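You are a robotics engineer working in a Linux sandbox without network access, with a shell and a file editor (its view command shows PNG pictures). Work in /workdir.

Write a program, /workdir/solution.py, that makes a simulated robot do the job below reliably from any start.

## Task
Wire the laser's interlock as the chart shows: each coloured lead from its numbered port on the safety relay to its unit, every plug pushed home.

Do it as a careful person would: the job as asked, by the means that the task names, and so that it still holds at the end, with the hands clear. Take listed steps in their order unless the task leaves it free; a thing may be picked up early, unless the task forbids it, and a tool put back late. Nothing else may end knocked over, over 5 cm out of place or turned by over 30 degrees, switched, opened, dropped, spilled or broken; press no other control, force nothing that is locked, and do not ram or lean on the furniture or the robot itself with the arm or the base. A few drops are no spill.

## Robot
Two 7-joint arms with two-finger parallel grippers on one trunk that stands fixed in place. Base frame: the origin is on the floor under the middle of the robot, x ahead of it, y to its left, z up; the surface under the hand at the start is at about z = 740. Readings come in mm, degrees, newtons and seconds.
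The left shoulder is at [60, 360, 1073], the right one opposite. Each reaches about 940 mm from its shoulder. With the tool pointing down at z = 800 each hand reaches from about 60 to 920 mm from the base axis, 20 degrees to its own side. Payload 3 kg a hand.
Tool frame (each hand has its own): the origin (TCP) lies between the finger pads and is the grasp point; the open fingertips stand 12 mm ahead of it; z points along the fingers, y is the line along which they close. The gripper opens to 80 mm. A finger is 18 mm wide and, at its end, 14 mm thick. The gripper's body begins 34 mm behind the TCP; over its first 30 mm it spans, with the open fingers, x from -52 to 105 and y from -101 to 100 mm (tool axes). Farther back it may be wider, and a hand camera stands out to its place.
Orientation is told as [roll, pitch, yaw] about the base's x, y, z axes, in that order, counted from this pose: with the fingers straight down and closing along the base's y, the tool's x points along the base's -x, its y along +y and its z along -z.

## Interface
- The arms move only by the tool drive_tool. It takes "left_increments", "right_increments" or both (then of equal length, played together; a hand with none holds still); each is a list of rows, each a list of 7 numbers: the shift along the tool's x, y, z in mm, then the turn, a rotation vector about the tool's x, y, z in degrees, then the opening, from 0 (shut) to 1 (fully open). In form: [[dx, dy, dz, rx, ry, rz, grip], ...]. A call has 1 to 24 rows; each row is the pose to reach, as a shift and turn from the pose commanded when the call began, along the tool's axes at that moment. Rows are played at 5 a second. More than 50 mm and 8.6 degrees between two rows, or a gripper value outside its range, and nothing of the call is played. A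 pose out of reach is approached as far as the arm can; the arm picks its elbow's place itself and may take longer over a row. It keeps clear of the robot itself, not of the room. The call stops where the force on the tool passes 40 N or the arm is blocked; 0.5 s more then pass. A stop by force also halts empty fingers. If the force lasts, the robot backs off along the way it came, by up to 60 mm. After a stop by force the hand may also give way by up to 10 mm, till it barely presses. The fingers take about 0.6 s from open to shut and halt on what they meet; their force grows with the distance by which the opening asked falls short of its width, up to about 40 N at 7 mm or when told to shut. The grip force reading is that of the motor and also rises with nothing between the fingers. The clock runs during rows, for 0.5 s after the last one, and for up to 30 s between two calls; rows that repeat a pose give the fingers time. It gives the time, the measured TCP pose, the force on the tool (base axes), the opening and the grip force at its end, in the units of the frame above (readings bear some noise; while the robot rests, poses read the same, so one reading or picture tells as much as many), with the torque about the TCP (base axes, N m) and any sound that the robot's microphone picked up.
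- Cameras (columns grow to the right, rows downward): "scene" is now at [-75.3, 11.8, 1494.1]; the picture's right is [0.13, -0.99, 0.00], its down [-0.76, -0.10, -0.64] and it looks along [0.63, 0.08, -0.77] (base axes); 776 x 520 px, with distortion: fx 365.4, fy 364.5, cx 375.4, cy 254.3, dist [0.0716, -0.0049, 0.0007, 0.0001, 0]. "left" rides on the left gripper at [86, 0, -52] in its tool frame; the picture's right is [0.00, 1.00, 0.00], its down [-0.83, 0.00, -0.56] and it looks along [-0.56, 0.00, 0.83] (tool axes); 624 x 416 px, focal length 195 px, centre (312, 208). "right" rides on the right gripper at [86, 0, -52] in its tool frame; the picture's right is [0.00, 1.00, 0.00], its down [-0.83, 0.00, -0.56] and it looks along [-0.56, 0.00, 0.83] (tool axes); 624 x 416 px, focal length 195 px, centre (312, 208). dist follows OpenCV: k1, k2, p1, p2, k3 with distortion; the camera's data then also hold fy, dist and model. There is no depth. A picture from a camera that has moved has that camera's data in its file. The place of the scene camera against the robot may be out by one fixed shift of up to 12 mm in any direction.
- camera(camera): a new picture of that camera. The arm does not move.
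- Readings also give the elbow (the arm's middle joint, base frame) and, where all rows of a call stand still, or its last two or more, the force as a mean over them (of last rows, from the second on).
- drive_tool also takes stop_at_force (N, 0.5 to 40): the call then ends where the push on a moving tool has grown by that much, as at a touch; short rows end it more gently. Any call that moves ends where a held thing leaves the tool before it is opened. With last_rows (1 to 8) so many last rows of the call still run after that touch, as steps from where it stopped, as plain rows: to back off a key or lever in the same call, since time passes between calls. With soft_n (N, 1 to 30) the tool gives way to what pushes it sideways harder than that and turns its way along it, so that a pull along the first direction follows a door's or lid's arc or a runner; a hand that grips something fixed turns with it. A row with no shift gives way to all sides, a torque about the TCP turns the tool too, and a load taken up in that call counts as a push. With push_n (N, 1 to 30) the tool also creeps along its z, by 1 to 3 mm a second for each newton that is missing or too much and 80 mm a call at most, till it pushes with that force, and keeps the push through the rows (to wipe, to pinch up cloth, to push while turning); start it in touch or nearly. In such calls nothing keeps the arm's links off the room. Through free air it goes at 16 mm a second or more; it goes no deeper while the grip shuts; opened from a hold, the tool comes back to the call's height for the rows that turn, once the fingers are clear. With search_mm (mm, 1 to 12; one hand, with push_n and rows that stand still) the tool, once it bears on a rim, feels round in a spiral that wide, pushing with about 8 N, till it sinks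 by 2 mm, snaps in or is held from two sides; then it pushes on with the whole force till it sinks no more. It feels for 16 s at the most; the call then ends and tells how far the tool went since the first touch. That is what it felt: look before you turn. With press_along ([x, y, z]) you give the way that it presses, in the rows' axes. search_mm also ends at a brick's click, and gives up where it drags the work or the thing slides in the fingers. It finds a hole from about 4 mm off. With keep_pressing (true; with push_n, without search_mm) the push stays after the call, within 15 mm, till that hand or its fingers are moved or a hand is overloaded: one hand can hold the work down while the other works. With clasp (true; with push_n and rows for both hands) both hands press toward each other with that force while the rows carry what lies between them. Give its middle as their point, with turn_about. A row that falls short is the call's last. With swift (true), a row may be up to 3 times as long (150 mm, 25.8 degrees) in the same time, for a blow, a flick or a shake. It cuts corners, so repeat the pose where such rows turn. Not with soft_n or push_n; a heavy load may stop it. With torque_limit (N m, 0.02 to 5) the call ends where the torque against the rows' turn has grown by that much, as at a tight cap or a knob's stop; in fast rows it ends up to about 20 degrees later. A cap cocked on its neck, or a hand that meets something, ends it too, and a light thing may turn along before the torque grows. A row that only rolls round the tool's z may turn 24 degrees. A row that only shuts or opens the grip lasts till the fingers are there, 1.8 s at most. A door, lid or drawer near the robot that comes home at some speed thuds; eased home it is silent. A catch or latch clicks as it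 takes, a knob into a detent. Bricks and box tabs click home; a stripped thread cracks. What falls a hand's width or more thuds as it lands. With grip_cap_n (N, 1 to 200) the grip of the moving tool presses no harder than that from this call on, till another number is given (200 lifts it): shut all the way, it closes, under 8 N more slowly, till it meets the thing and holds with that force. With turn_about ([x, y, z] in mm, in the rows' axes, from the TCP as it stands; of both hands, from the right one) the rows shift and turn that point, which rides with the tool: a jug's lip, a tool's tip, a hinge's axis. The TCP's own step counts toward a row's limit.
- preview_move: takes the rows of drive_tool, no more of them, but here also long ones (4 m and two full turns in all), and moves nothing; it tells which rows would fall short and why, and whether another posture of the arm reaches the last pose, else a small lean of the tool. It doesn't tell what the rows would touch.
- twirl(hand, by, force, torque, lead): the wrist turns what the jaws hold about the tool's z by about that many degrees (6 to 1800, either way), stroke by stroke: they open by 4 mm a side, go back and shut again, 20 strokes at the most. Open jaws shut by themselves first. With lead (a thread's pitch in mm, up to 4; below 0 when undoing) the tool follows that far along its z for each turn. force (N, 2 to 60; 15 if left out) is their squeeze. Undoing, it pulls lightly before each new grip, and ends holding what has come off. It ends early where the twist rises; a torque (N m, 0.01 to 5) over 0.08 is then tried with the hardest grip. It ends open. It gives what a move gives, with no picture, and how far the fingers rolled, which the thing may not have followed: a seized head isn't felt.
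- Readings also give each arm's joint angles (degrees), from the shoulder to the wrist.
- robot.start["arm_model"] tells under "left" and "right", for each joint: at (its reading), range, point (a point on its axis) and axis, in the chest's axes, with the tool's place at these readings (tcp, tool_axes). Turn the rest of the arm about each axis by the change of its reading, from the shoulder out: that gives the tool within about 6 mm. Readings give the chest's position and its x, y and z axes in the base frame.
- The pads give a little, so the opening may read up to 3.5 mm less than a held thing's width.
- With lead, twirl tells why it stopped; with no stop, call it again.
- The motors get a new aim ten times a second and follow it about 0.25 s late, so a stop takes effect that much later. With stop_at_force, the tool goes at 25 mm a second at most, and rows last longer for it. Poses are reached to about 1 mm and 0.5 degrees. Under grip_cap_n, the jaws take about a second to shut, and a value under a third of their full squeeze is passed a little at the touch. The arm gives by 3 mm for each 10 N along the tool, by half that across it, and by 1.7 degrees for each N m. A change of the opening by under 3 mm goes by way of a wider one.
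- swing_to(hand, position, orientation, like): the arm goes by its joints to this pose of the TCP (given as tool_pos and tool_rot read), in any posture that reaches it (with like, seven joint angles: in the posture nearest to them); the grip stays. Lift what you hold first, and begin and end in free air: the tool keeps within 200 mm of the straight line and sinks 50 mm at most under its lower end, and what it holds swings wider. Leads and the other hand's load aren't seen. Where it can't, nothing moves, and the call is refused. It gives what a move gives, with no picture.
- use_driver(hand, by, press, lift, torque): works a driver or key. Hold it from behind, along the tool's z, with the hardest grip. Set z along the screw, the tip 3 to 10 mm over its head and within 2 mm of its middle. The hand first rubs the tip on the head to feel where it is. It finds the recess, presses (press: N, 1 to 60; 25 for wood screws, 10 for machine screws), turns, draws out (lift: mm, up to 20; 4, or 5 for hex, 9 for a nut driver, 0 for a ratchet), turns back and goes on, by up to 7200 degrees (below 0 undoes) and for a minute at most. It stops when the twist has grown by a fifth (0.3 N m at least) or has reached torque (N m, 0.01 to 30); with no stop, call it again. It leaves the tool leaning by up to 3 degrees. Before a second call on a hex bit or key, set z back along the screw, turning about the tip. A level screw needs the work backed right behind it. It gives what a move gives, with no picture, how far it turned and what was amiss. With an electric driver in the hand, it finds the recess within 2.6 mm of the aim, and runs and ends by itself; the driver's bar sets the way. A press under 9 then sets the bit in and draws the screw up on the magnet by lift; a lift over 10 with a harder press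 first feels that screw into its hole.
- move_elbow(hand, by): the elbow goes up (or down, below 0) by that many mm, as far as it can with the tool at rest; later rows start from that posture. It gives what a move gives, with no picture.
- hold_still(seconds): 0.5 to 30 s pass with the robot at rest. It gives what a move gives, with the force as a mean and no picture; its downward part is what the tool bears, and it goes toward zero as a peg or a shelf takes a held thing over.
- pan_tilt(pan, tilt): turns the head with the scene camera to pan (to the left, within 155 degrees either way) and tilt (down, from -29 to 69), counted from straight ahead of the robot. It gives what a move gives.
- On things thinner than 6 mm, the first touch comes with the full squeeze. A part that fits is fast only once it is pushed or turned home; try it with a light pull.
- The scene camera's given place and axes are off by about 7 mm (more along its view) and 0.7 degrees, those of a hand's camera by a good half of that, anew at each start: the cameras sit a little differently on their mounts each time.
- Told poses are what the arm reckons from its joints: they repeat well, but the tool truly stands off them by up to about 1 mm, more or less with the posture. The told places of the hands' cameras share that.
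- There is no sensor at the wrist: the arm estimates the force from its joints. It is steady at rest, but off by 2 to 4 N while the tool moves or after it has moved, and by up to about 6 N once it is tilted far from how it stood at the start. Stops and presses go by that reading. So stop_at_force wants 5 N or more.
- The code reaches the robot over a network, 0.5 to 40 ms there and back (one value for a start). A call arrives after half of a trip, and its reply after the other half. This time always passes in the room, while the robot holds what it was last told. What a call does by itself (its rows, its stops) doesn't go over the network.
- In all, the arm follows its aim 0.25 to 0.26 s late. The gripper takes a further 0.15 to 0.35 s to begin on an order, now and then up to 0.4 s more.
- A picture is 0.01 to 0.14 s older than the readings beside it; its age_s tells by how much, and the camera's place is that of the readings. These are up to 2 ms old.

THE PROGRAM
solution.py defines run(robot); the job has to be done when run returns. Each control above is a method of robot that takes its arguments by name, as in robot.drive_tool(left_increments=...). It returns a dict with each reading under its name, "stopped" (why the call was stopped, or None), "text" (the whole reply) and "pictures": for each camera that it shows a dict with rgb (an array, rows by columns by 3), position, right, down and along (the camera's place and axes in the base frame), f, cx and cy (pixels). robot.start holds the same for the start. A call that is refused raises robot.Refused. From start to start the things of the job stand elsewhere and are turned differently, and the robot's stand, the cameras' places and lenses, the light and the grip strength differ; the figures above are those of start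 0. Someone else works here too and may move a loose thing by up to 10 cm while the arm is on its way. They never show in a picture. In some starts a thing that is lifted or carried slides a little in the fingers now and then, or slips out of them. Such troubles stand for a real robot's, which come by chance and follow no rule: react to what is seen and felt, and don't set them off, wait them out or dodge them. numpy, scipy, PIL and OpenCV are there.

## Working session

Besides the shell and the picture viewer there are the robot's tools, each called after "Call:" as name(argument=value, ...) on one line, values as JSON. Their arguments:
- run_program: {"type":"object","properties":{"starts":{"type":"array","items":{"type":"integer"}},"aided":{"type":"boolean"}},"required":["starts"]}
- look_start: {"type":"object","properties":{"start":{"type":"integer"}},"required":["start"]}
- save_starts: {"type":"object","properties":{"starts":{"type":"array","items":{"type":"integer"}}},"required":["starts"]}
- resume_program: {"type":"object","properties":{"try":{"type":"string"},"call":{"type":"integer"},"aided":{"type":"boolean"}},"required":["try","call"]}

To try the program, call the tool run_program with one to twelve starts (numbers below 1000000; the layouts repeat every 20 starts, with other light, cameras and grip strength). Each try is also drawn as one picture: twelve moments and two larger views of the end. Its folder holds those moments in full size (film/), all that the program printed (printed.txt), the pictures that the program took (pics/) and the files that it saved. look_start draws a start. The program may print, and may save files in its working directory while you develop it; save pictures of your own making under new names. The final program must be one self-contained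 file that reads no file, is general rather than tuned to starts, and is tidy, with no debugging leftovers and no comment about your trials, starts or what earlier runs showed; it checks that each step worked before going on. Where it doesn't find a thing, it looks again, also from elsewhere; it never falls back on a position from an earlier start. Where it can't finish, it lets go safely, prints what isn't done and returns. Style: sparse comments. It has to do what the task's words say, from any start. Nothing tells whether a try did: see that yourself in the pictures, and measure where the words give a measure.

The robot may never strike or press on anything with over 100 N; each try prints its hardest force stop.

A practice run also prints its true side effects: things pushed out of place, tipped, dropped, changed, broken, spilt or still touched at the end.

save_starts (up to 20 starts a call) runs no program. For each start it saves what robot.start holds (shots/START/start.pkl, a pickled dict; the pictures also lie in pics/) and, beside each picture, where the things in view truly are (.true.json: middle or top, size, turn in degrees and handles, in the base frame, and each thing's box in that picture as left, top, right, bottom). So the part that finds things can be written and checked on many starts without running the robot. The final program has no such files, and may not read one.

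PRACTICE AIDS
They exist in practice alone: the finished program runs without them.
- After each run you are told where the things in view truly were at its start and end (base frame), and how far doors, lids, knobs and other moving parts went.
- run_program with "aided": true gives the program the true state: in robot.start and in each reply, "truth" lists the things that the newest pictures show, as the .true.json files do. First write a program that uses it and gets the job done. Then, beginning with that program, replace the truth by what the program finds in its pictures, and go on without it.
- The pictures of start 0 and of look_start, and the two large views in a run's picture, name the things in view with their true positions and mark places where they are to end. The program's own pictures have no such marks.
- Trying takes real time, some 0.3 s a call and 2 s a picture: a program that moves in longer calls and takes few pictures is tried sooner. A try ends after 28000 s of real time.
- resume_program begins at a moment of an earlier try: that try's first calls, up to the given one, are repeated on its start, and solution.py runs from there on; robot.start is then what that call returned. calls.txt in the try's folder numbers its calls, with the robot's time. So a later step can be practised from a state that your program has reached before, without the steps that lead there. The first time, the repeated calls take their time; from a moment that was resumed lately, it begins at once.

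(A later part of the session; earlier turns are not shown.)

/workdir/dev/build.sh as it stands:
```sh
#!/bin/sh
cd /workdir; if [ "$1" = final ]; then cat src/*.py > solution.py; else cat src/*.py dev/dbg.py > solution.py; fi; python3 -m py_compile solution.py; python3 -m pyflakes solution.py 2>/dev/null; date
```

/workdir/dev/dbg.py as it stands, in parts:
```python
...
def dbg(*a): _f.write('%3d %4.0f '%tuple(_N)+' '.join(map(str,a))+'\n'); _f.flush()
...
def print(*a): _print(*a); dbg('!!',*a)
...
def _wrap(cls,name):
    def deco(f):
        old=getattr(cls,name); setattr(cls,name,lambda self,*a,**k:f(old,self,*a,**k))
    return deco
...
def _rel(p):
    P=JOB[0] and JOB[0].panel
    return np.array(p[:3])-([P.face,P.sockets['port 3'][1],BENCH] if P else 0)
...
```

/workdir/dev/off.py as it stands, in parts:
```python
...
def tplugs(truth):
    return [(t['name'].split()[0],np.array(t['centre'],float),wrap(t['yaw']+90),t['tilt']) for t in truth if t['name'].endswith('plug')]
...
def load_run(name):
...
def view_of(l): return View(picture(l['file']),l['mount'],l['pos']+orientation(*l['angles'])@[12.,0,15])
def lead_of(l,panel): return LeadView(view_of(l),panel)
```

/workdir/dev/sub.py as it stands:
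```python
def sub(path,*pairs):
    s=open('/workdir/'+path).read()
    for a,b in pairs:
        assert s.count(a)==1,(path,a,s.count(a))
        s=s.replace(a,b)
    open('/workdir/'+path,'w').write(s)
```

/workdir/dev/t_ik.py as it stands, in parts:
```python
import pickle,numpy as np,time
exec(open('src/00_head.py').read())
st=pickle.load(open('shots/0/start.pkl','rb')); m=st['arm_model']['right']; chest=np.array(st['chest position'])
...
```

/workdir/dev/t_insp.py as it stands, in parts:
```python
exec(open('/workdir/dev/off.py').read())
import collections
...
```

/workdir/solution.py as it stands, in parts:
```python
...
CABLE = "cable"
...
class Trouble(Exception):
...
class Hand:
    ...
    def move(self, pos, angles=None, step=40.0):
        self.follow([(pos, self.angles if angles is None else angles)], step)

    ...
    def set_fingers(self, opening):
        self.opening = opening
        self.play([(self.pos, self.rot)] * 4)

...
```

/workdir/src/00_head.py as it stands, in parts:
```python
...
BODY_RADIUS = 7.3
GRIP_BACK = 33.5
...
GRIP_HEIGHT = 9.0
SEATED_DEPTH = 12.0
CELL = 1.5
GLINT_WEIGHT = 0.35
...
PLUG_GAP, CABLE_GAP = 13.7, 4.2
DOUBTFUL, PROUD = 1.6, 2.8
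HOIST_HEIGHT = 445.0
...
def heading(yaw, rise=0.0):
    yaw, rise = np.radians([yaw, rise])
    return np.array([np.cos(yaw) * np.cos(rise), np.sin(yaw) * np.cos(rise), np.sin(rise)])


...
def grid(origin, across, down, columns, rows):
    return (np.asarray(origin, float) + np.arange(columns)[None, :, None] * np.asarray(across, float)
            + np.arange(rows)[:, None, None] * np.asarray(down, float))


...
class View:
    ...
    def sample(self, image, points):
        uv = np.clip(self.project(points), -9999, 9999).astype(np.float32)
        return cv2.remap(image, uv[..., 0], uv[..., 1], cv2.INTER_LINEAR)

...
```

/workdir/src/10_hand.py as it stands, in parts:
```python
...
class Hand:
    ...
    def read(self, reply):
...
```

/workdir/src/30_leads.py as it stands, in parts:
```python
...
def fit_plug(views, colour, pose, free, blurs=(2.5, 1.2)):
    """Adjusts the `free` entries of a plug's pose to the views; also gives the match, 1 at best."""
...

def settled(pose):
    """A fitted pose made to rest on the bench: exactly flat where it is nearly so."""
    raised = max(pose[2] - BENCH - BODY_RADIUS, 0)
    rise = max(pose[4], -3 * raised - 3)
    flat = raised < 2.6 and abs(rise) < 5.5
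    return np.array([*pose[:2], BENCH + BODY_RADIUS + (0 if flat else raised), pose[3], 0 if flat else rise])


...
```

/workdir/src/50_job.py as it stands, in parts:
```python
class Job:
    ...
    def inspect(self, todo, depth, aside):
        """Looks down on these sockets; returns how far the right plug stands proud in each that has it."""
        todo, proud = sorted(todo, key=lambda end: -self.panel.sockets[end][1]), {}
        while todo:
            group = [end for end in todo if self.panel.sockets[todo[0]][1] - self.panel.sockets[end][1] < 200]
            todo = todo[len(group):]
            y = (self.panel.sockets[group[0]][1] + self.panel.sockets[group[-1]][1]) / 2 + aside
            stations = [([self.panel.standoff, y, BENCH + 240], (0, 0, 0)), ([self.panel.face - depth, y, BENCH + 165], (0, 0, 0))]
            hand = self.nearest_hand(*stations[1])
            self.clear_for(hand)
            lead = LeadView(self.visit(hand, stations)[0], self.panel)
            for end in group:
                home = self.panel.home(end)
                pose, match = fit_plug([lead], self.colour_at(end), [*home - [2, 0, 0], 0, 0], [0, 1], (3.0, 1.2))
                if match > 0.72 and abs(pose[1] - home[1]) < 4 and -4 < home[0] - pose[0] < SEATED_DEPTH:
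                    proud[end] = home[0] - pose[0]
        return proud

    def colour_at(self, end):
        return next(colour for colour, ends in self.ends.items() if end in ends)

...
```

View /workdir/tmp/a.png

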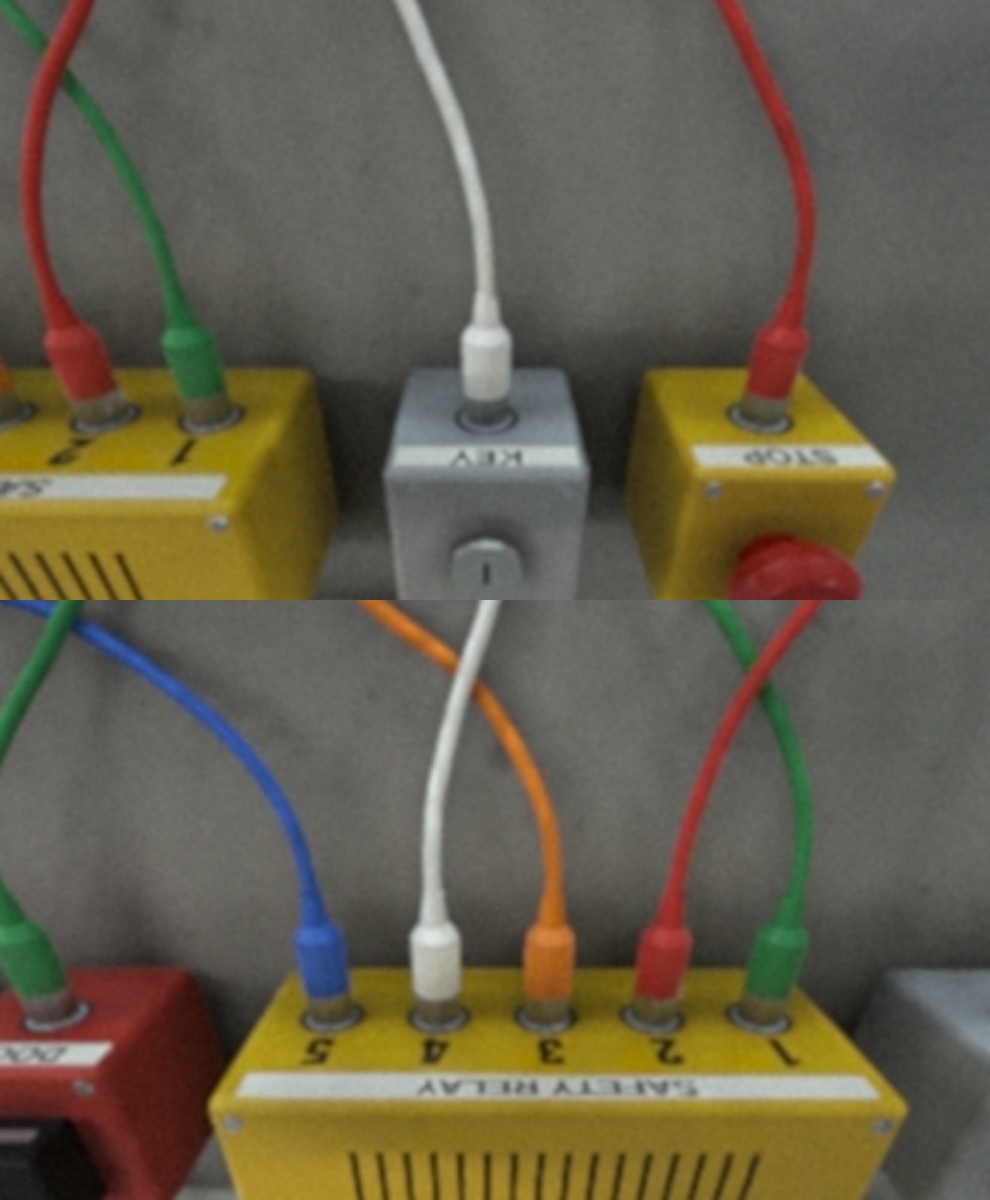

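```bash
cd /workdir; cat > dev/t_insp2.py <<'E'
exec(open('/workdir/dev/off.py').read())
import collections
COL={1:'green','DOOR':'green',2:'red','STOP':'red',3:'orange','BEACON':'orange',4:'white','KEY':'white',5:'blue','SHUTTER':'blue'}
R=collections.defaultdict(list)
def edge(view,socket,guess):
    """front edge by colour midpoint"""
    to=view.place-socket; to[0]=0; to/=np.linalg.norm(to); side=np.cross([1,0,0],to)
    xs=np.arange(-24,-2,0.25)
    ang=np.radians(np.arange(-30,31,10))
    pts=socket+xs[:,None,None]*np.array([1.,0,0])+BODY_RADIUS*(np.cos(ang)[:,None]*to+np.sin(ang)[:,None]*side)
    prof=view.sample(view.rgb,pts).mean(1)
    g=np.linalg.norm(ndimage.gaussian_filter1d(prof,4,axis=0,order=1),axis=1)
    g[abs(xs+12.2+guess)>4]=0
    return -12.2-xs[g.argmax()]
for r in sys.argv[1:]:
    log,P=load_run(r); I=[l for l in log if l['tag']=='inspect' and len(l['seated'])>=9]
    per=[]
    for l in I:
        lead=lead_of(l,P); full=lead_of(l,P); full.open=np.ones_like(full.open)
        for e,s in P.sockets.items():
            if abs(s[1]-l['pos'][1])<100:
                home=s+[SEATED_DEPTH-GRIP_BACK,0,0]; pose,m=fit_plug([lead],COL[e],[*home-[2,0,0],0,0],[0,1],(3.0,1.2))
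                p2,m2=fit_plug([full],COL[e],[*home-[2,0,0],0,0],[0,1],(3.0,1.2))
                v=(home[0]-pose[0],home[0]-p2[0],edge(lead.view,s,home[0]-pose[0]-0.7),m,m2)
                if r=='014_start36' and e==4: print('PROUD',np.round(v,2).tolist()); continue
                R[e].append(v); per.append(v)
    if per: print(r,len(per),np.mean(per,0),np.max(per,0)[:3],np.min(per,0))
for c,v in R.items(): print(c,len(v),'mean',np.mean(v,0),'sd',np.std(v,0),'max',np.max(v,0)[:3])
E
python3 dev/t_insp2.py $(ls runs | grep -E '^(013|014|022)')
```

```text
013_start12 11 [ 0.2 -0.9 -1.4  1.   0.9] [ 1.4  0.3 -0.7] [-0.9 -2.6 -1.9  1.   0.8]
013_start17 11 [ 0.4 -0.6 -1.3  1.   0.9] [ 1.6  0.7 -0.7] [-0.5 -2.  -1.9  1.   0.8]
013_start18 11 [ 1.  -0.3 -1.   1.   0.9] [ 2.3  0.8 -0.2] [-0.2 -1.8 -1.7  1.   0.8]
013_start6 29 [ 0.9 -0.2 -0.7  1.   0.9] [4.3 2.3 2.1] [-2.  -2.3 -1.7  0.7  0.7]
013_start7 11 [ 0.2 -0.8 -1.2  1.   0.9] [ 1.5  0.1 -0.7] [-0.9 -1.9 -1.4  1.   0.8]
014_start21 11 [-0.2 -1.2 -1.6  1.   0.9] [ 0.6 -0.3 -1.2] [-1.2 -2.5 -1.9  1.   0.8]
014_start22 11 [ 0.7 -0.4 -1.   1.   0.9] [ 1.6  0.6 -0.7] [-0.4 -1.7 -1.7  1.   0.8]
014_start24 11 [-0.1 -1.2 -1.7  1.   0.9] [ 1.1 -0.1 -0.9] [-1.5 -2.7 -2.2  1.   0.8]
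014_start26 11 [ 0.5 -0.6 -1.1  1.   0.9] [ 1.6  0.3 -0.4] [-0.8 -1.9 -1.7  0.9  0.8]
014_start29 11 [-0.2 -0.9 -1.4  1.   0.9] [ 0.6  0.  -0.9] [-1.5 -2.1 -1.7  1.   0.8]
014_start30 11 [ 0.4 -0.6 -1.2  1.   0.9] [ 1.1  0.4 -0.7] [-0.4 -2.2 -1.7  1.   0.8]
PROUD [2.46, 2.39, 2.3, 0.96, 0.96]
PROUD [2.9, 2.77, 2.55, 0.96, 0.96]
014_start36 22 [ 0.5 -3.9 -1.4  0.9  0.9] [ 2.   0.2 -0.7] [ -0.7 -39.2  -2.7   0.    0.1]
014_start39 11 [ 0.6 -0.4 -0.9  1.   0.9] [1.4 1.  0.1] [-0.8 -2.  -1.9  1.   0.8]
022_start40 44 [ 1.7  0.6 -0.2  1.   0.9] [3.6 2.6 1.8] [ 0.4 -1.6 -1.7  0.9  0.8]
022_start43 22 [ 0.5 -0.6 -1.4  1.   0.9] [ 2.2  0.7 -0.7] [-0.6 -2.6 -2.4  0.9  0.8]
022_start45 11 [-0.3 -1.2 -1.7  1.   0.9] [ 0.5  0.1 -1.2] [-1.9 -2.3 -2.7  1.   0.8]
022_start47 22 [ 0.6 -0.5 -1.1  1.   0.9] [ 1.9  0.5 -0.4] [-0.5 -1.4 -1.7  1.   0.9]
022_start48 22 [ 0.8 -0.4 -1.1  1.   0.9] [ 2.4  1.1 -0.4] [-0.2 -2.1 -1.9  0.9  0.8]
022_start51 22 [ 0.5 -0.6 -1.1  1.   0.9] [ 1.9  0.6 -0.7] [-0.8 -2.2 -1.7  1.   0.8]
022_start52 22 [ 0.4 -0.7 -1.4  1.   0.9] [ 1.8  0.7 -0.2] [-1.1 -2.1 -2.2  0.9  0.8]
022_start56 11 [ 0.6 -0.4 -1.   1.   1. ] [ 1.6  0.4 -0.4] [-0.2 -1.5 -1.9  1.   0.9]
STOP 32 mean [ 0.7 -0.6 -0.8  1.   1. ] sd [0.9 0.8 0.8 0.  0. ] max [3.  1.2 1.1]
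KEY 33 mean [-0.1 -2.6 -1.4  0.9  0.9] sd [1.  8.5 0.7 0.2 0.2] max [2.2 1.9 0.6]
1 64 mean [ 0.5  0.3 -1.   1.   0.9] sd [0.8 0.7 0.7 0.  0. ] max [3.1 2.6 1.8]
2 33 mean [ 1.3 -0.3 -0.7  1.   1. ] sd [1.  0.8 0.8 0.  0. ] max [4.3 2.3 2.1]
3 32 mean [ 1.6 -1.8 -1.3  1.   0.9] sd [0.6 0.6 0.5 0.  0. ] max [3.6 0.1 0.3]
4 30 mean [-0.3 -0.3 -1.4  1.   1. ] sd [0.7 0.7 0.5 0.  0. ] max [1.9 1.8 0.3]
5 31 mean [ 0.7 -0.1 -1.1  1.   1. ] sd [0.6 0.6 0.6 0.  0. ] max [3.  1.9 1.3]
DOOR 31 mean [ 0.7 -0.  -0.9  1.   1. ] sd [0.4 0.4 0.4 0.  0. ] max [1.6 1.  0.1]
BEACON 31 mean [ 1.  -0.6 -1.3  1.   1. ] sd [0.5 0.4 0.4 0.  0. ] max [ 2.3  0.4 -0.4]
SHUTTER 31 mean [ 0.2 -1.6 -1.1  1.   0.8] sd [0.5 0.4 0.4 0.  0. ] max [ 1.1 -0.7 -0.2]
```

```bash
cd /workdir; cat > tmp/t3.py <<'E'
exec(open('/workdir/dev/off.py').read())
rows=[]
for r,ks in (('022_start40',(0,1,2)),('022_start40',(3,4,5)),('014_start36',(0,1,2)),('014_start24',(0,1,2)),('013_start18',(0,1,2))):
    log,P=load_run(r); I=[l for l in log if l['tag']=='inspect' and len(l['seated'])>=9]
    tiles={}
    for k in ks:
        l=I[k]; v=view_of(l)
        for e,s in P.sockets.items():
            if abs(s[1]-l['pos'][1])<100:
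                to=v.place-s; to[0]=0; to/=np.linalg.norm(to); side=np.cross([1,0,0],to)
                im=v.sample(v.rgb,grid(s+[-24,0,0]+7.3*to-14*side,side*0.25,[0.25,0,0],112,144))[...,::-1].clip(0,255).astype(np.uint8)
                im[96,:10]=(0,255,0); im[47,:10]=(0,255,0)
                tiles[e]=im
    rows.append(np.hstack([tiles.get(e,np.zeros((144,112,3),np.uint8)) for e in P.sockets]))
cv2.imwrite('tmp/a.png',np.vstack(rows))
E
python3 tmp/t3.py
```

```text
(no output)
```

View /workdir/tmp/a.png

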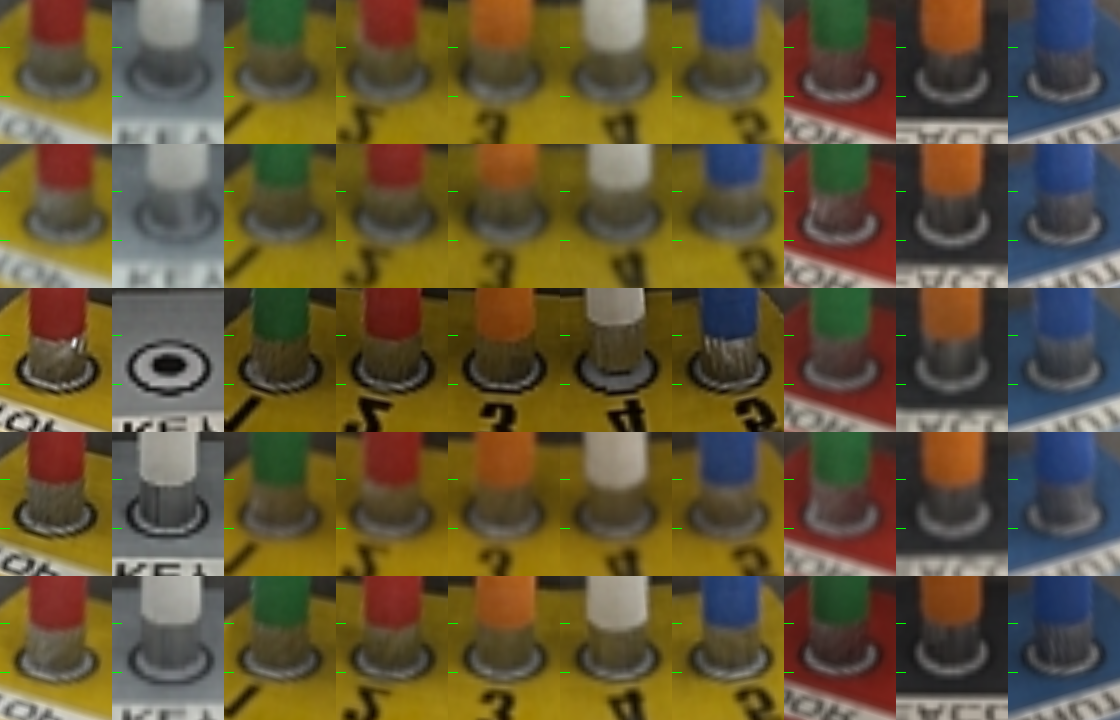

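```bash
cd /workdir; cat > dev/t_insp2.py <<'E'
exec(open('/workdir/dev/off.py').read())
import collections
COL={1:'green','DOOR':'green',2:'red','STOP':'red',3:'orange','BEACON':'orange',4:'white','KEY':'white',5:'blue','SHUTTER':'blue'}
R=collections.defaultdict(list)
def bare(view,socket,guess):
    toward=np.arctan2(*(view.place-socket)[1:])
    xs=np.arange(-32,8,0.2)
    around=toward+np.radians(np.arange(-24,25,8))
    points=socket+xs[:,None,None]*[1,0,0]+BODY_RADIUS*np.c_[0*around,np.sin(around),np.cos(around)]
    slope=ndimage.gaussian_filter1d(view.sample(view.rgb,points).mean(1),4,axis=0,order=1)
    body=xs[np.argmax(np.linalg.norm(slope,axis=1)*(abs(xs+11+guess)<4))]
    ring=xs[np.argmin(slope[:,2]*(abs(xs)<3.5))]
    return body,ring,ring-body
for r in sys.argv[1:]:
    log,P=load_run(r); I=[l for l in log if l['tag']=='inspect' and len(l['seated'])>=9]
    per=[]
    for l in I:
        lead=lead_of(l,P)
        for e,s in P.sockets.items():
            if abs(s[1]-l['pos'][1])<100:
                home=s+[SEATED_DEPTH-GRIP_BACK,0,0]; pose,m=fit_plug([lead],COL[e],[*home-[2,0,0],0,0],[0,1],(3.0,1.2))
                if m<.72: continue
                v=(home[0]-pose[0],*bare(lead.view,s+[0,pose[1]-home[1],0],home[0]-pose[0]-0.6))
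                if r=='014_start36' and e==4: print('PROUD',np.round(v,2).tolist()); continue
                R[e].append(v); per.append(v)
    if per: print(r,len(per),np.mean(per,0),np.max(per,0),np.min(per,0))
for c,v in R.items(): print(c,len(v),'mean',np.mean(v,0),'sd',np.std(v,0),'max',np.max(v,0))
E
python3 dev/t_insp2.py $(ls runs | grep -E '^(012|013|014|022)')
```

```text
Traceback (most recent call last):
  File "/workdir/dev/t_insp2.py", line 15, in <module>
    log,P=load_run(r); I=[l for l in log if l['tag']=='inspect' and len(l['seated'])>=9]
          ~~~~~~~~^^^
  File "<string>", line 19, in load_run
FileNotFoundError: [Errno 2] No such file or directory: '/workdir/runs/012_start1/log.pkl'
```

```bash
cd /workdir; python3 dev/t_insp2.py $(ls runs | grep -E '^(013|014|022)')
```

```text
013_start12 11 [  0.2 -10.8   1.6  12.4] [  1.4 -10.2   2.   13. ] [ -0.9 -11.4   1.2  11.8]
013_start17 11 [  0.4 -11.    1.5  12.5] [  1.6 -10.4   1.8  13.2] [ -0.5 -11.4   1.   11.8]
013_start18 11 [  1.  -11.2   1.5  12.7] [  2.3 -10.4   2.2  13.6] [ -0.2 -12.    0.4  12.2]
013_start6 28 [  0.9 -11.5   1.6  13.1] [  4.3 -10.4   2.8  15.4] [ -2.  -14.2  -3.4   7.2]
013_start7 11 [  0.2 -11.    1.4  12.4] [  1.5 -10.8   2.   13.6] [ -0.9 -11.6   1.   11.8]
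014_start21 11 [ -0.2 -10.6   1.7  12.2] [  0.6 -10.2   2.4  12.8] [ -1.2 -11.    1.4  11.8]
014_start22 11 [  0.7 -11.2   1.3  12.5] [  1.6 -10.6   1.6  12.8] [ -0.4 -11.4   1.   11.6]
014_start24 11 [ -0.1 -10.5   2.2  12.7] [ 1.1 -9.8  3.  13.4] [ -1.5 -11.2   1.4  11.8]
014_start26 11 [  0.5 -11.1   1.5  12.6] [  1.6 -10.6   2.   13.2] [ -0.8 -11.6   1.   12. ]
014_start29 11 [ -0.2 -10.8   1.5  12.3] [  0.6 -10.4   2.   12.6] [ -1.5 -11.4   1.2  12. ]
014_start30 11 [  0.4 -11.    1.6  12.6] [  1.1 -10.4   2.   13.4] [ -0.4 -11.8   1.   11.8]
PROUD [2.46, -14.6, 1.2, 15.8]
PROUD [2.9, -14.8, 1.2, 16.0]
014_start36 20 [  0.4 -11.    1.5  12.4] [  1.1 -10.6   2.   13.2] [ -0.7 -11.6   1.2  11.8]
014_start39 11 [  0.6 -11.3   1.5  12.8] [  1.4 -10.4   2.   13.2] [ -0.8 -12.4   0.8  12.4]
022_start40 44 [  1.7 -12.   -0.1  11.9] [  3.6 -10.6   3.4  15.2] [  0.4 -13.4 -32.  -20.2]
022_start43 22 [  0.5 -10.8   2.5  13.2] [ 2.2 -9.8  3.4 14.4] [ -0.6 -11.4   1.   12. ]
022_start45 11 [ -0.3 -10.5   2.1  12.6] [ 0.5 -9.4  3.2 13.4] [ -1.9 -11.    1.4  12. ]
022_start47 22 [  0.6 -11.1   1.5  12.5] [  1.9 -10.4   2.2  13.6] [ -0.5 -11.8  -3.4   8.2]
022_start48 22 [  0.8 -11.1   0.6  11.8] [  2.4 -10.4   3.4  14.6] [ -0.2 -11.8 -32.  -21.2]
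022_start51 22 [  0.5 -11.    1.6  12.7] [  1.9 -10.6   2.2  13.2] [ -0.8 -11.4   1.4  12. ]
022_start52 22 [  0.4 -10.9   1.5  12.4] [  1.8 -10.    2.2  13.2] [ -1.1 -12.2  -3.4   6.8]
022_start56 11 [  0.6 -11.2   1.1  12.4] [  1.6 -10.4   2.   12.8] [ -0.2 -11.6   0.6  11.6]
STOP 32 mean [  0.7 -11.5   1.4  12.9] sd [0.9 0.8 0.6 0.6] max [  3.  -10.    3.   14.6]
KEY 31 mean [ -0.2 -10.8  -2.2   8.6] sd [0.9 0.7 9.8 9.6] max [ 2.2 -9.4  2.6 13.6]
1 63 mean [  0.5 -11.2   1.7  12.9] sd [0.8 0.7 0.5 0.6] max [  3.1 -10.2   3.4  14.4]
2 33 mean [  1.3 -11.5   1.8  13.3] sd [1.  0.8 0.5 0.8] max [  4.3 -10.6   3.4  15.4]
3 32 mean [  1.6 -10.9   2.   12.9] sd [0.6 0.5 0.7 0.8] max [  3.6 -10.    3.4  15. ]
4 30 mean [ -0.3 -10.8   1.8  12.5] sd [0.7 0.6 0.5 0.4] max [ 1.9 -9.8  3.4 13.8]
5 31 mean [  0.7 -11.1   1.9  13.1] sd [0.6 0.6 0.7 0.7] max [  3.  -10.    3.4  15.2]
DOOR 31 mean [  0.7 -11.3   1.6  12.9] sd [0.4 0.5 0.4 0.3] max [  1.6 -10.6   2.4  13.6]
BEACON 31 mean [  1.  -10.9   1.8  12.7] sd [0.5 0.4 0.4 0.3] max [  2.3 -10.2   2.6  13.6]
SHUTTER 31 mean [  0.2 -11.1   1.3  12.4] sd [0.5 0.4 0.9 0.8] max [  1.1 -10.4   2.   13. ]
```

```bash
cd /workdir; cat > dev/t_insp2.py <<'E'
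exec(open('/workdir/dev/off.py').read())
import collections
COL={1:'green','DOOR':'green',2:'red','STOP':'red',3:'orange','BEACON':'orange',4:'white','KEY':'white',5:'blue','SHUTTER':'blue'}
R=collections.defaultdict(list)
def bare(view,socket,guess):
    xs=np.arange(-32,0,0.1)
    around=np.arctan2(*(view.place-socket)[1:])+np.radians(np.arange(-24,25,8))
    points=socket+xs[:,None,None]*[1,0,0]+BODY_RADIUS*np.c_[0*around,np.sin(around),np.cos(around)]
    slope=ndimage.gaussian_filter1d(view.sample(view.rgb,points).mean(1),8,axis=0,order=1)
    return -11-xs[np.argmax(np.linalg.norm(slope,axis=1)*(abs(xs+11+guess)<4))]
for r in sys.argv[1:]:
    log,P=load_run(r); I=[l for l in log if l['tag']=='inspect' and len(l['seated'])>=9]
    per=[]
    for l in I:
        lead=lead_of(l,P); g={}
        for e,s in P.sockets.items():
            if abs(s[1]-l['pos'][1])<100:
                home=s+[SEATED_DEPTH-GRIP_BACK,0,0]; pose,m=fit_plug([lead],COL[e],[*home-[2,0,0],0,0],[0,1],(3.0,1.2))
                if m<.72: continue
                g[e]=(home[0]-pose[0],bare(lead.view,s+[0,pose[1]-home[1],0],home[0]-pose[0]-0.6))
        med=np.median([v[1] for v in g.values()])
        for e,v in g.items():
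                v=(*v,v[1]-np.clip(med,-2,2))
                if r=='014_start36' and e==4: print('PROUD',np.round(v,2).tolist()); continue
                R[e].append(v); per.append(v)
    if per: print(r,len(per),np.mean(per,0),np.max(per,0),np.min(per,0))
for c,v in R.items(): print(c,len(v),'mean',np.mean(v,0),'sd',np.std(v,0),'max',np.max(v,0))
E
python3 dev/t_insp2.py $(ls runs | grep -E '^(013|014|022)')
```

```text
013_start12 11 [ 0.2 -0.2  0. ] [1.4 0.4 0.5] [-0.9 -0.7 -0.2]
013_start17 11 [ 0.4 -0.  -0. ] [1.6 0.5 0.3] [-0.5 -0.6 -0.4]
013_start18 11 [1.  0.2 0. ] [2.3 0.9 1. ] [-0.2 -0.6 -0.5]
013_start6 28 [0.9 0.4 0.3] [4.3 3.2 3. ] [-2.  -0.6 -1.3]
013_start7 11 [ 0.2  0.  -0. ] [1.5 0.6 0.5] [-0.9 -0.3 -0.3]
014_start21 11 [-0.2 -0.5  0.1] [ 0.6 -0.   0.7] [-1.2 -0.8 -0.2]
014_start22 11 [ 0.7  0.2 -0. ] [1.6 0.5 0.2] [-0.4 -0.4 -0.7]
014_start24 11 [-0.1 -0.4 -0.1] [1.1 0.2 0.6] [-1.5 -1.1 -0.7]
014_start26 11 [0.5 0.1 0.1] [1.6 0.7 0.9] [-0.8 -0.4 -0.3]
014_start29 11 [-0.2 -0.2  0.1] [0.6 0.4 0.6] [-1.5 -0.6 -0.3]
014_start30 11 [ 0.4  0.  -0. ] [1.1 0.7 1.2] [-0.4 -0.6 -0.7]
PROUD [2.46, 3.6, 3.6]
PROUD [2.9, 3.7, 3.7]
014_start36 20 [ 0.4 -0.  -0. ] [1.1 0.7 0.5] [-0.7 -0.4 -0.4]
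014_start39 11 [ 0.6  0.3 -0. ] [1.4 1.3 0.4] [-0.8 -0.6 -0.4]
022_start40 44 [ 1.7  1.  -0. ] [3.6 2.4 0.9] [ 0.4 -0.4 -0.7]
022_start43 22 [ 0.5 -0.2  0. ] [2.2 0.4 0.8] [-0.6 -1.1 -0.5]
022_start45 11 [-0.3 -0.5 -0. ] [0.5 0.1 0.4] [-1.9 -1.5 -0.5]
022_start47 22 [ 0.6  0.1 -0.1] [1.9 0.8 0.5] [-0.5 -0.5 -0.7]
022_start48 22 [ 0.8  0.1 -0.1] [2.4 0.8 0.4] [-0.2 -0.6 -0.7]
022_start51 22 [0.5 0.  0. ] [1.9 0.5 0.6] [-0.8 -0.5 -0.6]
022_start52 22 [ 0.4 -0.1 -0.1] [1.8 1.1 0.7] [-1.1 -0.9 -0.7]
022_start56 11 [ 0.6  0.2 -0.1] [1.6 0.6 0.6] [-0.2 -0.6 -0.5]
STOP 32 mean [0.7 0.5 0.3] sd [0.9 0.8 0.5] max [3.  2.2 2.2]
KEY 31 mean [-0.2 -0.2 -0.3] sd [0.9 0.6 0.4] max [2.2 1.7 1. ]
1 63 mean [0.5 0.2 0.1] sd [0.8 0.6 0.2] max [3.1 2.4 0.8]
2 33 mean [1.3 0.5 0.4] sd [1.  0.9 0.7] max [4.3 3.2 3. ]
3 32 mean [ 1.6 -0.1 -0.2] sd [0.6 0.5 0.2] max [3.6 1.7 0.4]
4 30 mean [-0.3 -0.2 -0.3] sd [0.7 0.5 0.3] max [1.9 1.5 0.3]
5 31 mean [0.7 0.1 0. ] sd [0.6 0.6 0.1] max [3.  2.3 0.3]
DOOR 31 mean [0.7 0.3 0.2] sd [0.4 0.4 0.3] max [1.6 1.3 1.2]
BEACON 31 mean [ 1.  -0.1 -0.2] sd [0.5 0.4 0.3] max [2.3 0.6 0.6]
SHUTTER 31 mean [0.2 0.1 0. ] sd [0.5 0.4 0.1] max [1.1 0.9 0.6]
```

```bash
cd /workdir; cat > tmp/t3.py <<'E'
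exec(open('/workdir/dev/off.py').read())
log,P=load_run('013_start6'); I=[l for l in log if l['tag']=='inspect' and len(l['seated'])>=9]
ims=[]
for l in I:
    print(l['n'],l['side'],l['pos'],[(c,(p-[P.face,P.sockets[3][1],740]).round(0).tolist()) for c,p,a,t in tplugs(l['truth'] or []) if c=='red'])
    if abs(l['pos'][1]-P.sockets[2][1])<170: ims.append(cv2.resize(cv2.imread(l['file'])[100:240,150:480],None,fx=2,fy=2,interpolation=cv2.INTER_CUBIC))
ims=ims[:6]+[ims[0]*0]*(len(ims[:6])%2)
cv2.imwrite('tmp/a.png',np.vstack([np.hstack(ims[i:i+2]) for i in range(0,len(ims),2)]))
E
python3 tmp/t3.py
```

```text
399 left [674.2 215.9 905.1] [('red', [-16.0, 265.0, 39.0]), ('red', [-17.0, 35.0, 39.0])]
404 left [674.2  26.5 904.2] [('red', [-16.0, 265.0, 39.0]), ('red', [-17.0, 35.0, 39.0])]
410 right [ 674.8 -218.2  905.1] [('red', [-16.0, 265.0, 39.0]), ('red', [-17.0, 35.0, 39.0])]
416 left [654.2 107.6 904.5] [('red', [-16.0, 265.0, 39.0]), ('red', [-17.0, 35.0, 39.0])]
430 left [674.3 215.2 904.3] [('red', [-16.0, 265.0, 39.0]), ('red', [-15.0, 36.0, 40.0])]
435 left [674.8  26.3 906.2] [('red', [-16.0, 265.0, 39.0]), ('red', [-15.0, 36.0, 40.0])]
441 right [ 674.7 -219.3  905.2] [('red', [-16.0, 265.0, 39.0]), ('red', [-15.0, 36.0, 40.0])]
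448 left [653.1 147.4 906.2] [('red', [-16.0, 265.0, 39.0]), ('red', [-15.0, 36.0, 40.0])]
```

View /workdir/tmp/a.png

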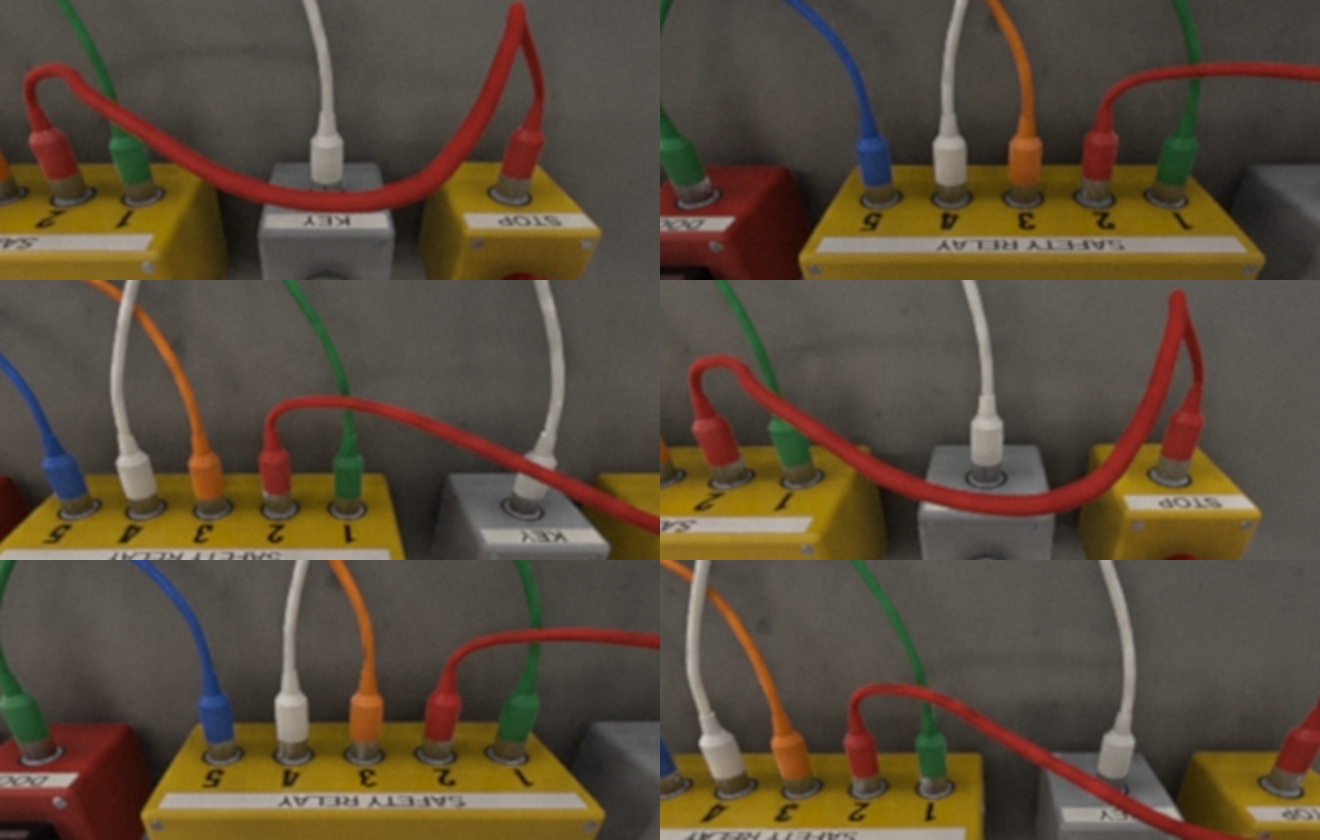

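```bash
cd /workdir; python3 - <<'E'
exec(open('dev/sub.py').read())
sub('src/30_leads.py',('''def settled(pose):''','''def standing_proud(view, socket, guess):
    """How far a plug stands out of its socket beyond home, from the edge between its body and its collar."""
    proud = guess + np.arange(-6, 6, 0.1)
    around = np.arctan2(*(view.place - socket)[1:]) + np.radians(np.arange(-24, 25, 8))
    skin = socket + BODY_RADIUS * np.c_[0 * around, np.sin(around), np.cos(around)]
    colours = view.sample(view.rgb, skin - (COLLAR_SHOWN + proud)[:, None, None] * heading(0)).mean(1)
    slope = np.linalg.norm(ndimage.gaussian_filter1d(colours, 8, axis=0, order=1), axis=1)
    return proud[20 + slope[20:-20].argmax()]


def settled(pose):'''))
sub('src/00_head.py',("SEATED_DEPTH = 12.0\n","SEATED_DEPTH, COLLAR_SHOWN = 12.0, 11.0\n"),("DOUBTFUL, PROUD = 1.6, 2.8","DOUBTFUL, PROUD = 1.5, 2.6"))
sub('src/50_job.py',('''            for end in group:
                home = self.panel.home(end)
                pose, match = fit_plug([lead], self.colour_at(end), [*home - [2, 0, 0], 0, 0], [0, 1], (3.0, 1.2))
                if match > 0.72 and abs(pose[1] - home[1]) < 4 and -4 < home[0] - pose[0] < SEATED_DEPTH:
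                    proud[end] = home[0] - pose[0]
        return proud
''','''            found = {}
            for end in group:
                home = self.panel.home(end)
                pose, match = fit_plug([lead], self.colour_at(end), [*home - [2, 0, 0], 0, 0], [0, 1], (3.0, 1.2))
                out, off, _ = home - pose[:3]
                if match > 0.72 and abs(off) < 4 and -4 < out < SEATED_DEPTH:
                    found[end] = standing_proud(lead.view, self.panel.sockets[end] - [0, off, 0], out - 0.6)
            camera_error = np.clip(np.median(list(found.values())), 0, DOUBTFUL) if len(found) > 2 else 0.0
            proud.update({end: out - camera_error for end, out in found.items()})
        return proud
'''))
E
dev/build.sh; cat > tmp/t4.py <<'E'
exec(open('/workdir/dev/off.py').read())
COL={1:'green','DOOR':'green',2:'red','STOP':'red',3:'orange','BEACON':'orange',4:'white','KEY':'white',5:'blue','SHUTTER':'blue'}
for r in ('014_start36','022_start40'):
    log,P=load_run(r); I=[l for l in log if l['tag']=='inspect' and len(l['seated'])>=9]
    for l in I[:6]:
        lead=lead_of(l,P); g={}
        for e,s in P.sockets.items():
            if abs(s[1]-l['pos'][1])<100:
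                home=P.home(e); pose,m=fit_plug([lead],COL[e],[*home-[2,0,0],0,0],[0,1],(3.0,1.2)); out,off,_=home-pose[:3]
                if m>.72: g[e]=round(float(standing_proud(lead.view,s-[0,off,0],out-.6)),1)
        print(r,g)
E
python3 tmp/t4.py
```

```text
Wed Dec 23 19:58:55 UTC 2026
014_start36 {'STOP': -0.1, 1: -0.1}
014_start36 {1: -0.3, 2: 0.1, 3: -0.4, 4: 3.6, 5: -0.0}
014_start36 {'DOOR': 0.6, 'BEACON': -0.1, 'SHUTTER': 0.2}
014_start36 {'STOP': -0.2}
014_start36 {'STOP': -0.3, 'KEY': -0.2, 1: -0.3}
014_start36 {1: 0.0, 2: 0.1, 3: -0.3, 4: 3.7, 5: -0.1}
022_start40 {'STOP': 2.0, 'KEY': 1.1, 1: 1.6}
022_start40 {1: 1.5, 2: 1.0, 3: 0.5, 4: 0.2, 5: 0.9}
022_start40 {'DOOR': 0.4, 'BEACON': -0.4, 'SHUTTER': 0.0}
022_start40 {'STOP': 2.3, 'KEY': 1.7, 1: 2.1}
022_start40 {1: 2.4, 2: 2.3, 3: 1.6, 4: 1.5, 5: 2.3}
022_start40 {'DOOR': 0.6, 'BEACON': -0.1, 'SHUTTER': 0.4}
```

```bash
cd /workdir; cat > dev/inject.py <<'E'

MODE=[None]; DONE=Counter()
@_wrap(Job,'__init__')
def _(old,self,robot):
    old(self,robot); MODE[0]=PICK(robot.start); dbg('!! MODE',MODE[0])
@_wrap(Planner,'options')
def _(old,self):
    opts=list(old(self)); n=sum(self.job.detours.values())
    if 'A' in MODE[0] and not DONE['A']:
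        only=[o for o in opts if o[1].source==CABLE]
        if only: return only
    elif 'B' in MODE[0] and not DONE['B']:
        only=[o for o in opts if o[1].source and o[1].source!=CABLE]
        if only: return only
    return opts
@_wrap(Job,'perform')
def _(old,self,move,planner):
    if move.source: DONE['A' if move.source==CABLE else 'B']+=1
    self._move=move; DONE['moves']+=1
    return old(self,move,planner)
def _drop(hand,tag):
    DONE[tag]+=1; dbg('!! INJECT drop',tag,_rel(hand.pos)); hand.set_fingers(24.0); hand.set_fingers(0.0)
@_wrap(Hand,'glide')
def _(old,self,pos,rows):
    if 'C' in MODE[0] and not DONE['C']: _drop(self,'C')
    old(self,pos,rows)
    if 'E' in MODE[0] and not DONE['E'] and DONE['moves']>=4: _drop(self,'E')
@_wrap(Job,'carry')
def _(old,self,hand,route):
    old(self,hand,route)
    if 'D' in MODE[0] and DONE['D']<2 and DONE['moves']>=5+3*DONE['D'] and self._move.socket:
        _drop(hand,'D'); raise Trouble('the lead slipped out of the fingers')
E
cat > dev/inj.sh <<'E'
#!/bin/sh
cd /workdir; cat src/*.py dev/dbg.py dev/inject.py > solution.py; echo "PICK=lambda s: $1" >> solution.py; python3 -m py_compile solution.py; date
E
chmod +x dev/inj.sh; python3 - <<'E'
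import pickle
for s in range(20):
    st=pickle.load(open(f'/workdir/shots/{s}/start.pkl','rb')); print(s,st['left_tool_pos'],st['right_tool_pos'])
E
```

```text
0 [495.1, 333.6, 1101.5] [406.9, -56.0, 1075.3]
1 [552.8, 292.4, 1063.9] [578.2, -129.9, 1090.6]
2 [565.2, 389.5, 1118.9] [536.5, -93.7, 1086.1]
3 [530.1, 321.8, 1104.4] [587.8, -201.8, 1042.5]
4 [479.8, 210.6, 1062.7] [577.5, -235.6, 1093.6]
5 [598.7, 261.4, 1040.6] [501.9, -241.4, 1062.1]
6 [577.0, 268.2, 1077.1] [579.9, -172.0, 1057.2]
7 [433.9, 326.8, 1044.5] [660.1, -186.0, 1017.4]
8 [596.1, 218.7, 1027.7] [544.4, -277.4, 1087.7]
9 [481.0, 202.2, 1062.3] [590.9, -278.1, 1028.6]
10 [451.2, 250.9, 1072.5] [639.9, -167.4, 1107.6]
11 [560.0, 299.9, 1078.7] [604.4, -234.8, 1052.0]
12 [535.5, 418.6, 1051.6] [583.0, -100.3, 1068.4]
13 [557.6, 317.0, 1089.5] [581.4, -217.8, 1077.3]
14 [487.0, 407.3, 1064.1] [406.1, -60.2, 1066.9]
15 [551.3, 366.8, 1034.0] [559.5, -124.4, 1040.1]
16 [535.2, 327.8, 1059.2] [547.6, -225.5, 1043.5]
17 [454.6, 447.8, 1015.6] [408.2, -45.6, 1059.6]
18 [532.2, 313.0, 1099.1] [526.3, -149.6, 1068.1]
19 [461.2, 330.4, 1071.0] [601.8, -167.6, 1103.8]
```

```bash
cd /workdir; dev/inj.sh "{552:'AB',565:'AB',479:'AB',557:'AB',487:'CD',551:'CD',454:'DE',532:'DE'}[int(s['left_tool_pos'][0])]"; tail -1 solution.py
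```

```text
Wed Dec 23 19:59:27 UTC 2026
PICK=lambda s: {552:'AB',565:'AB',479:'AB',557:'AB',487:'CD',551:'CD',454:'DE',532:'DE'}[int(s['left_tool_pos'][0])]
```

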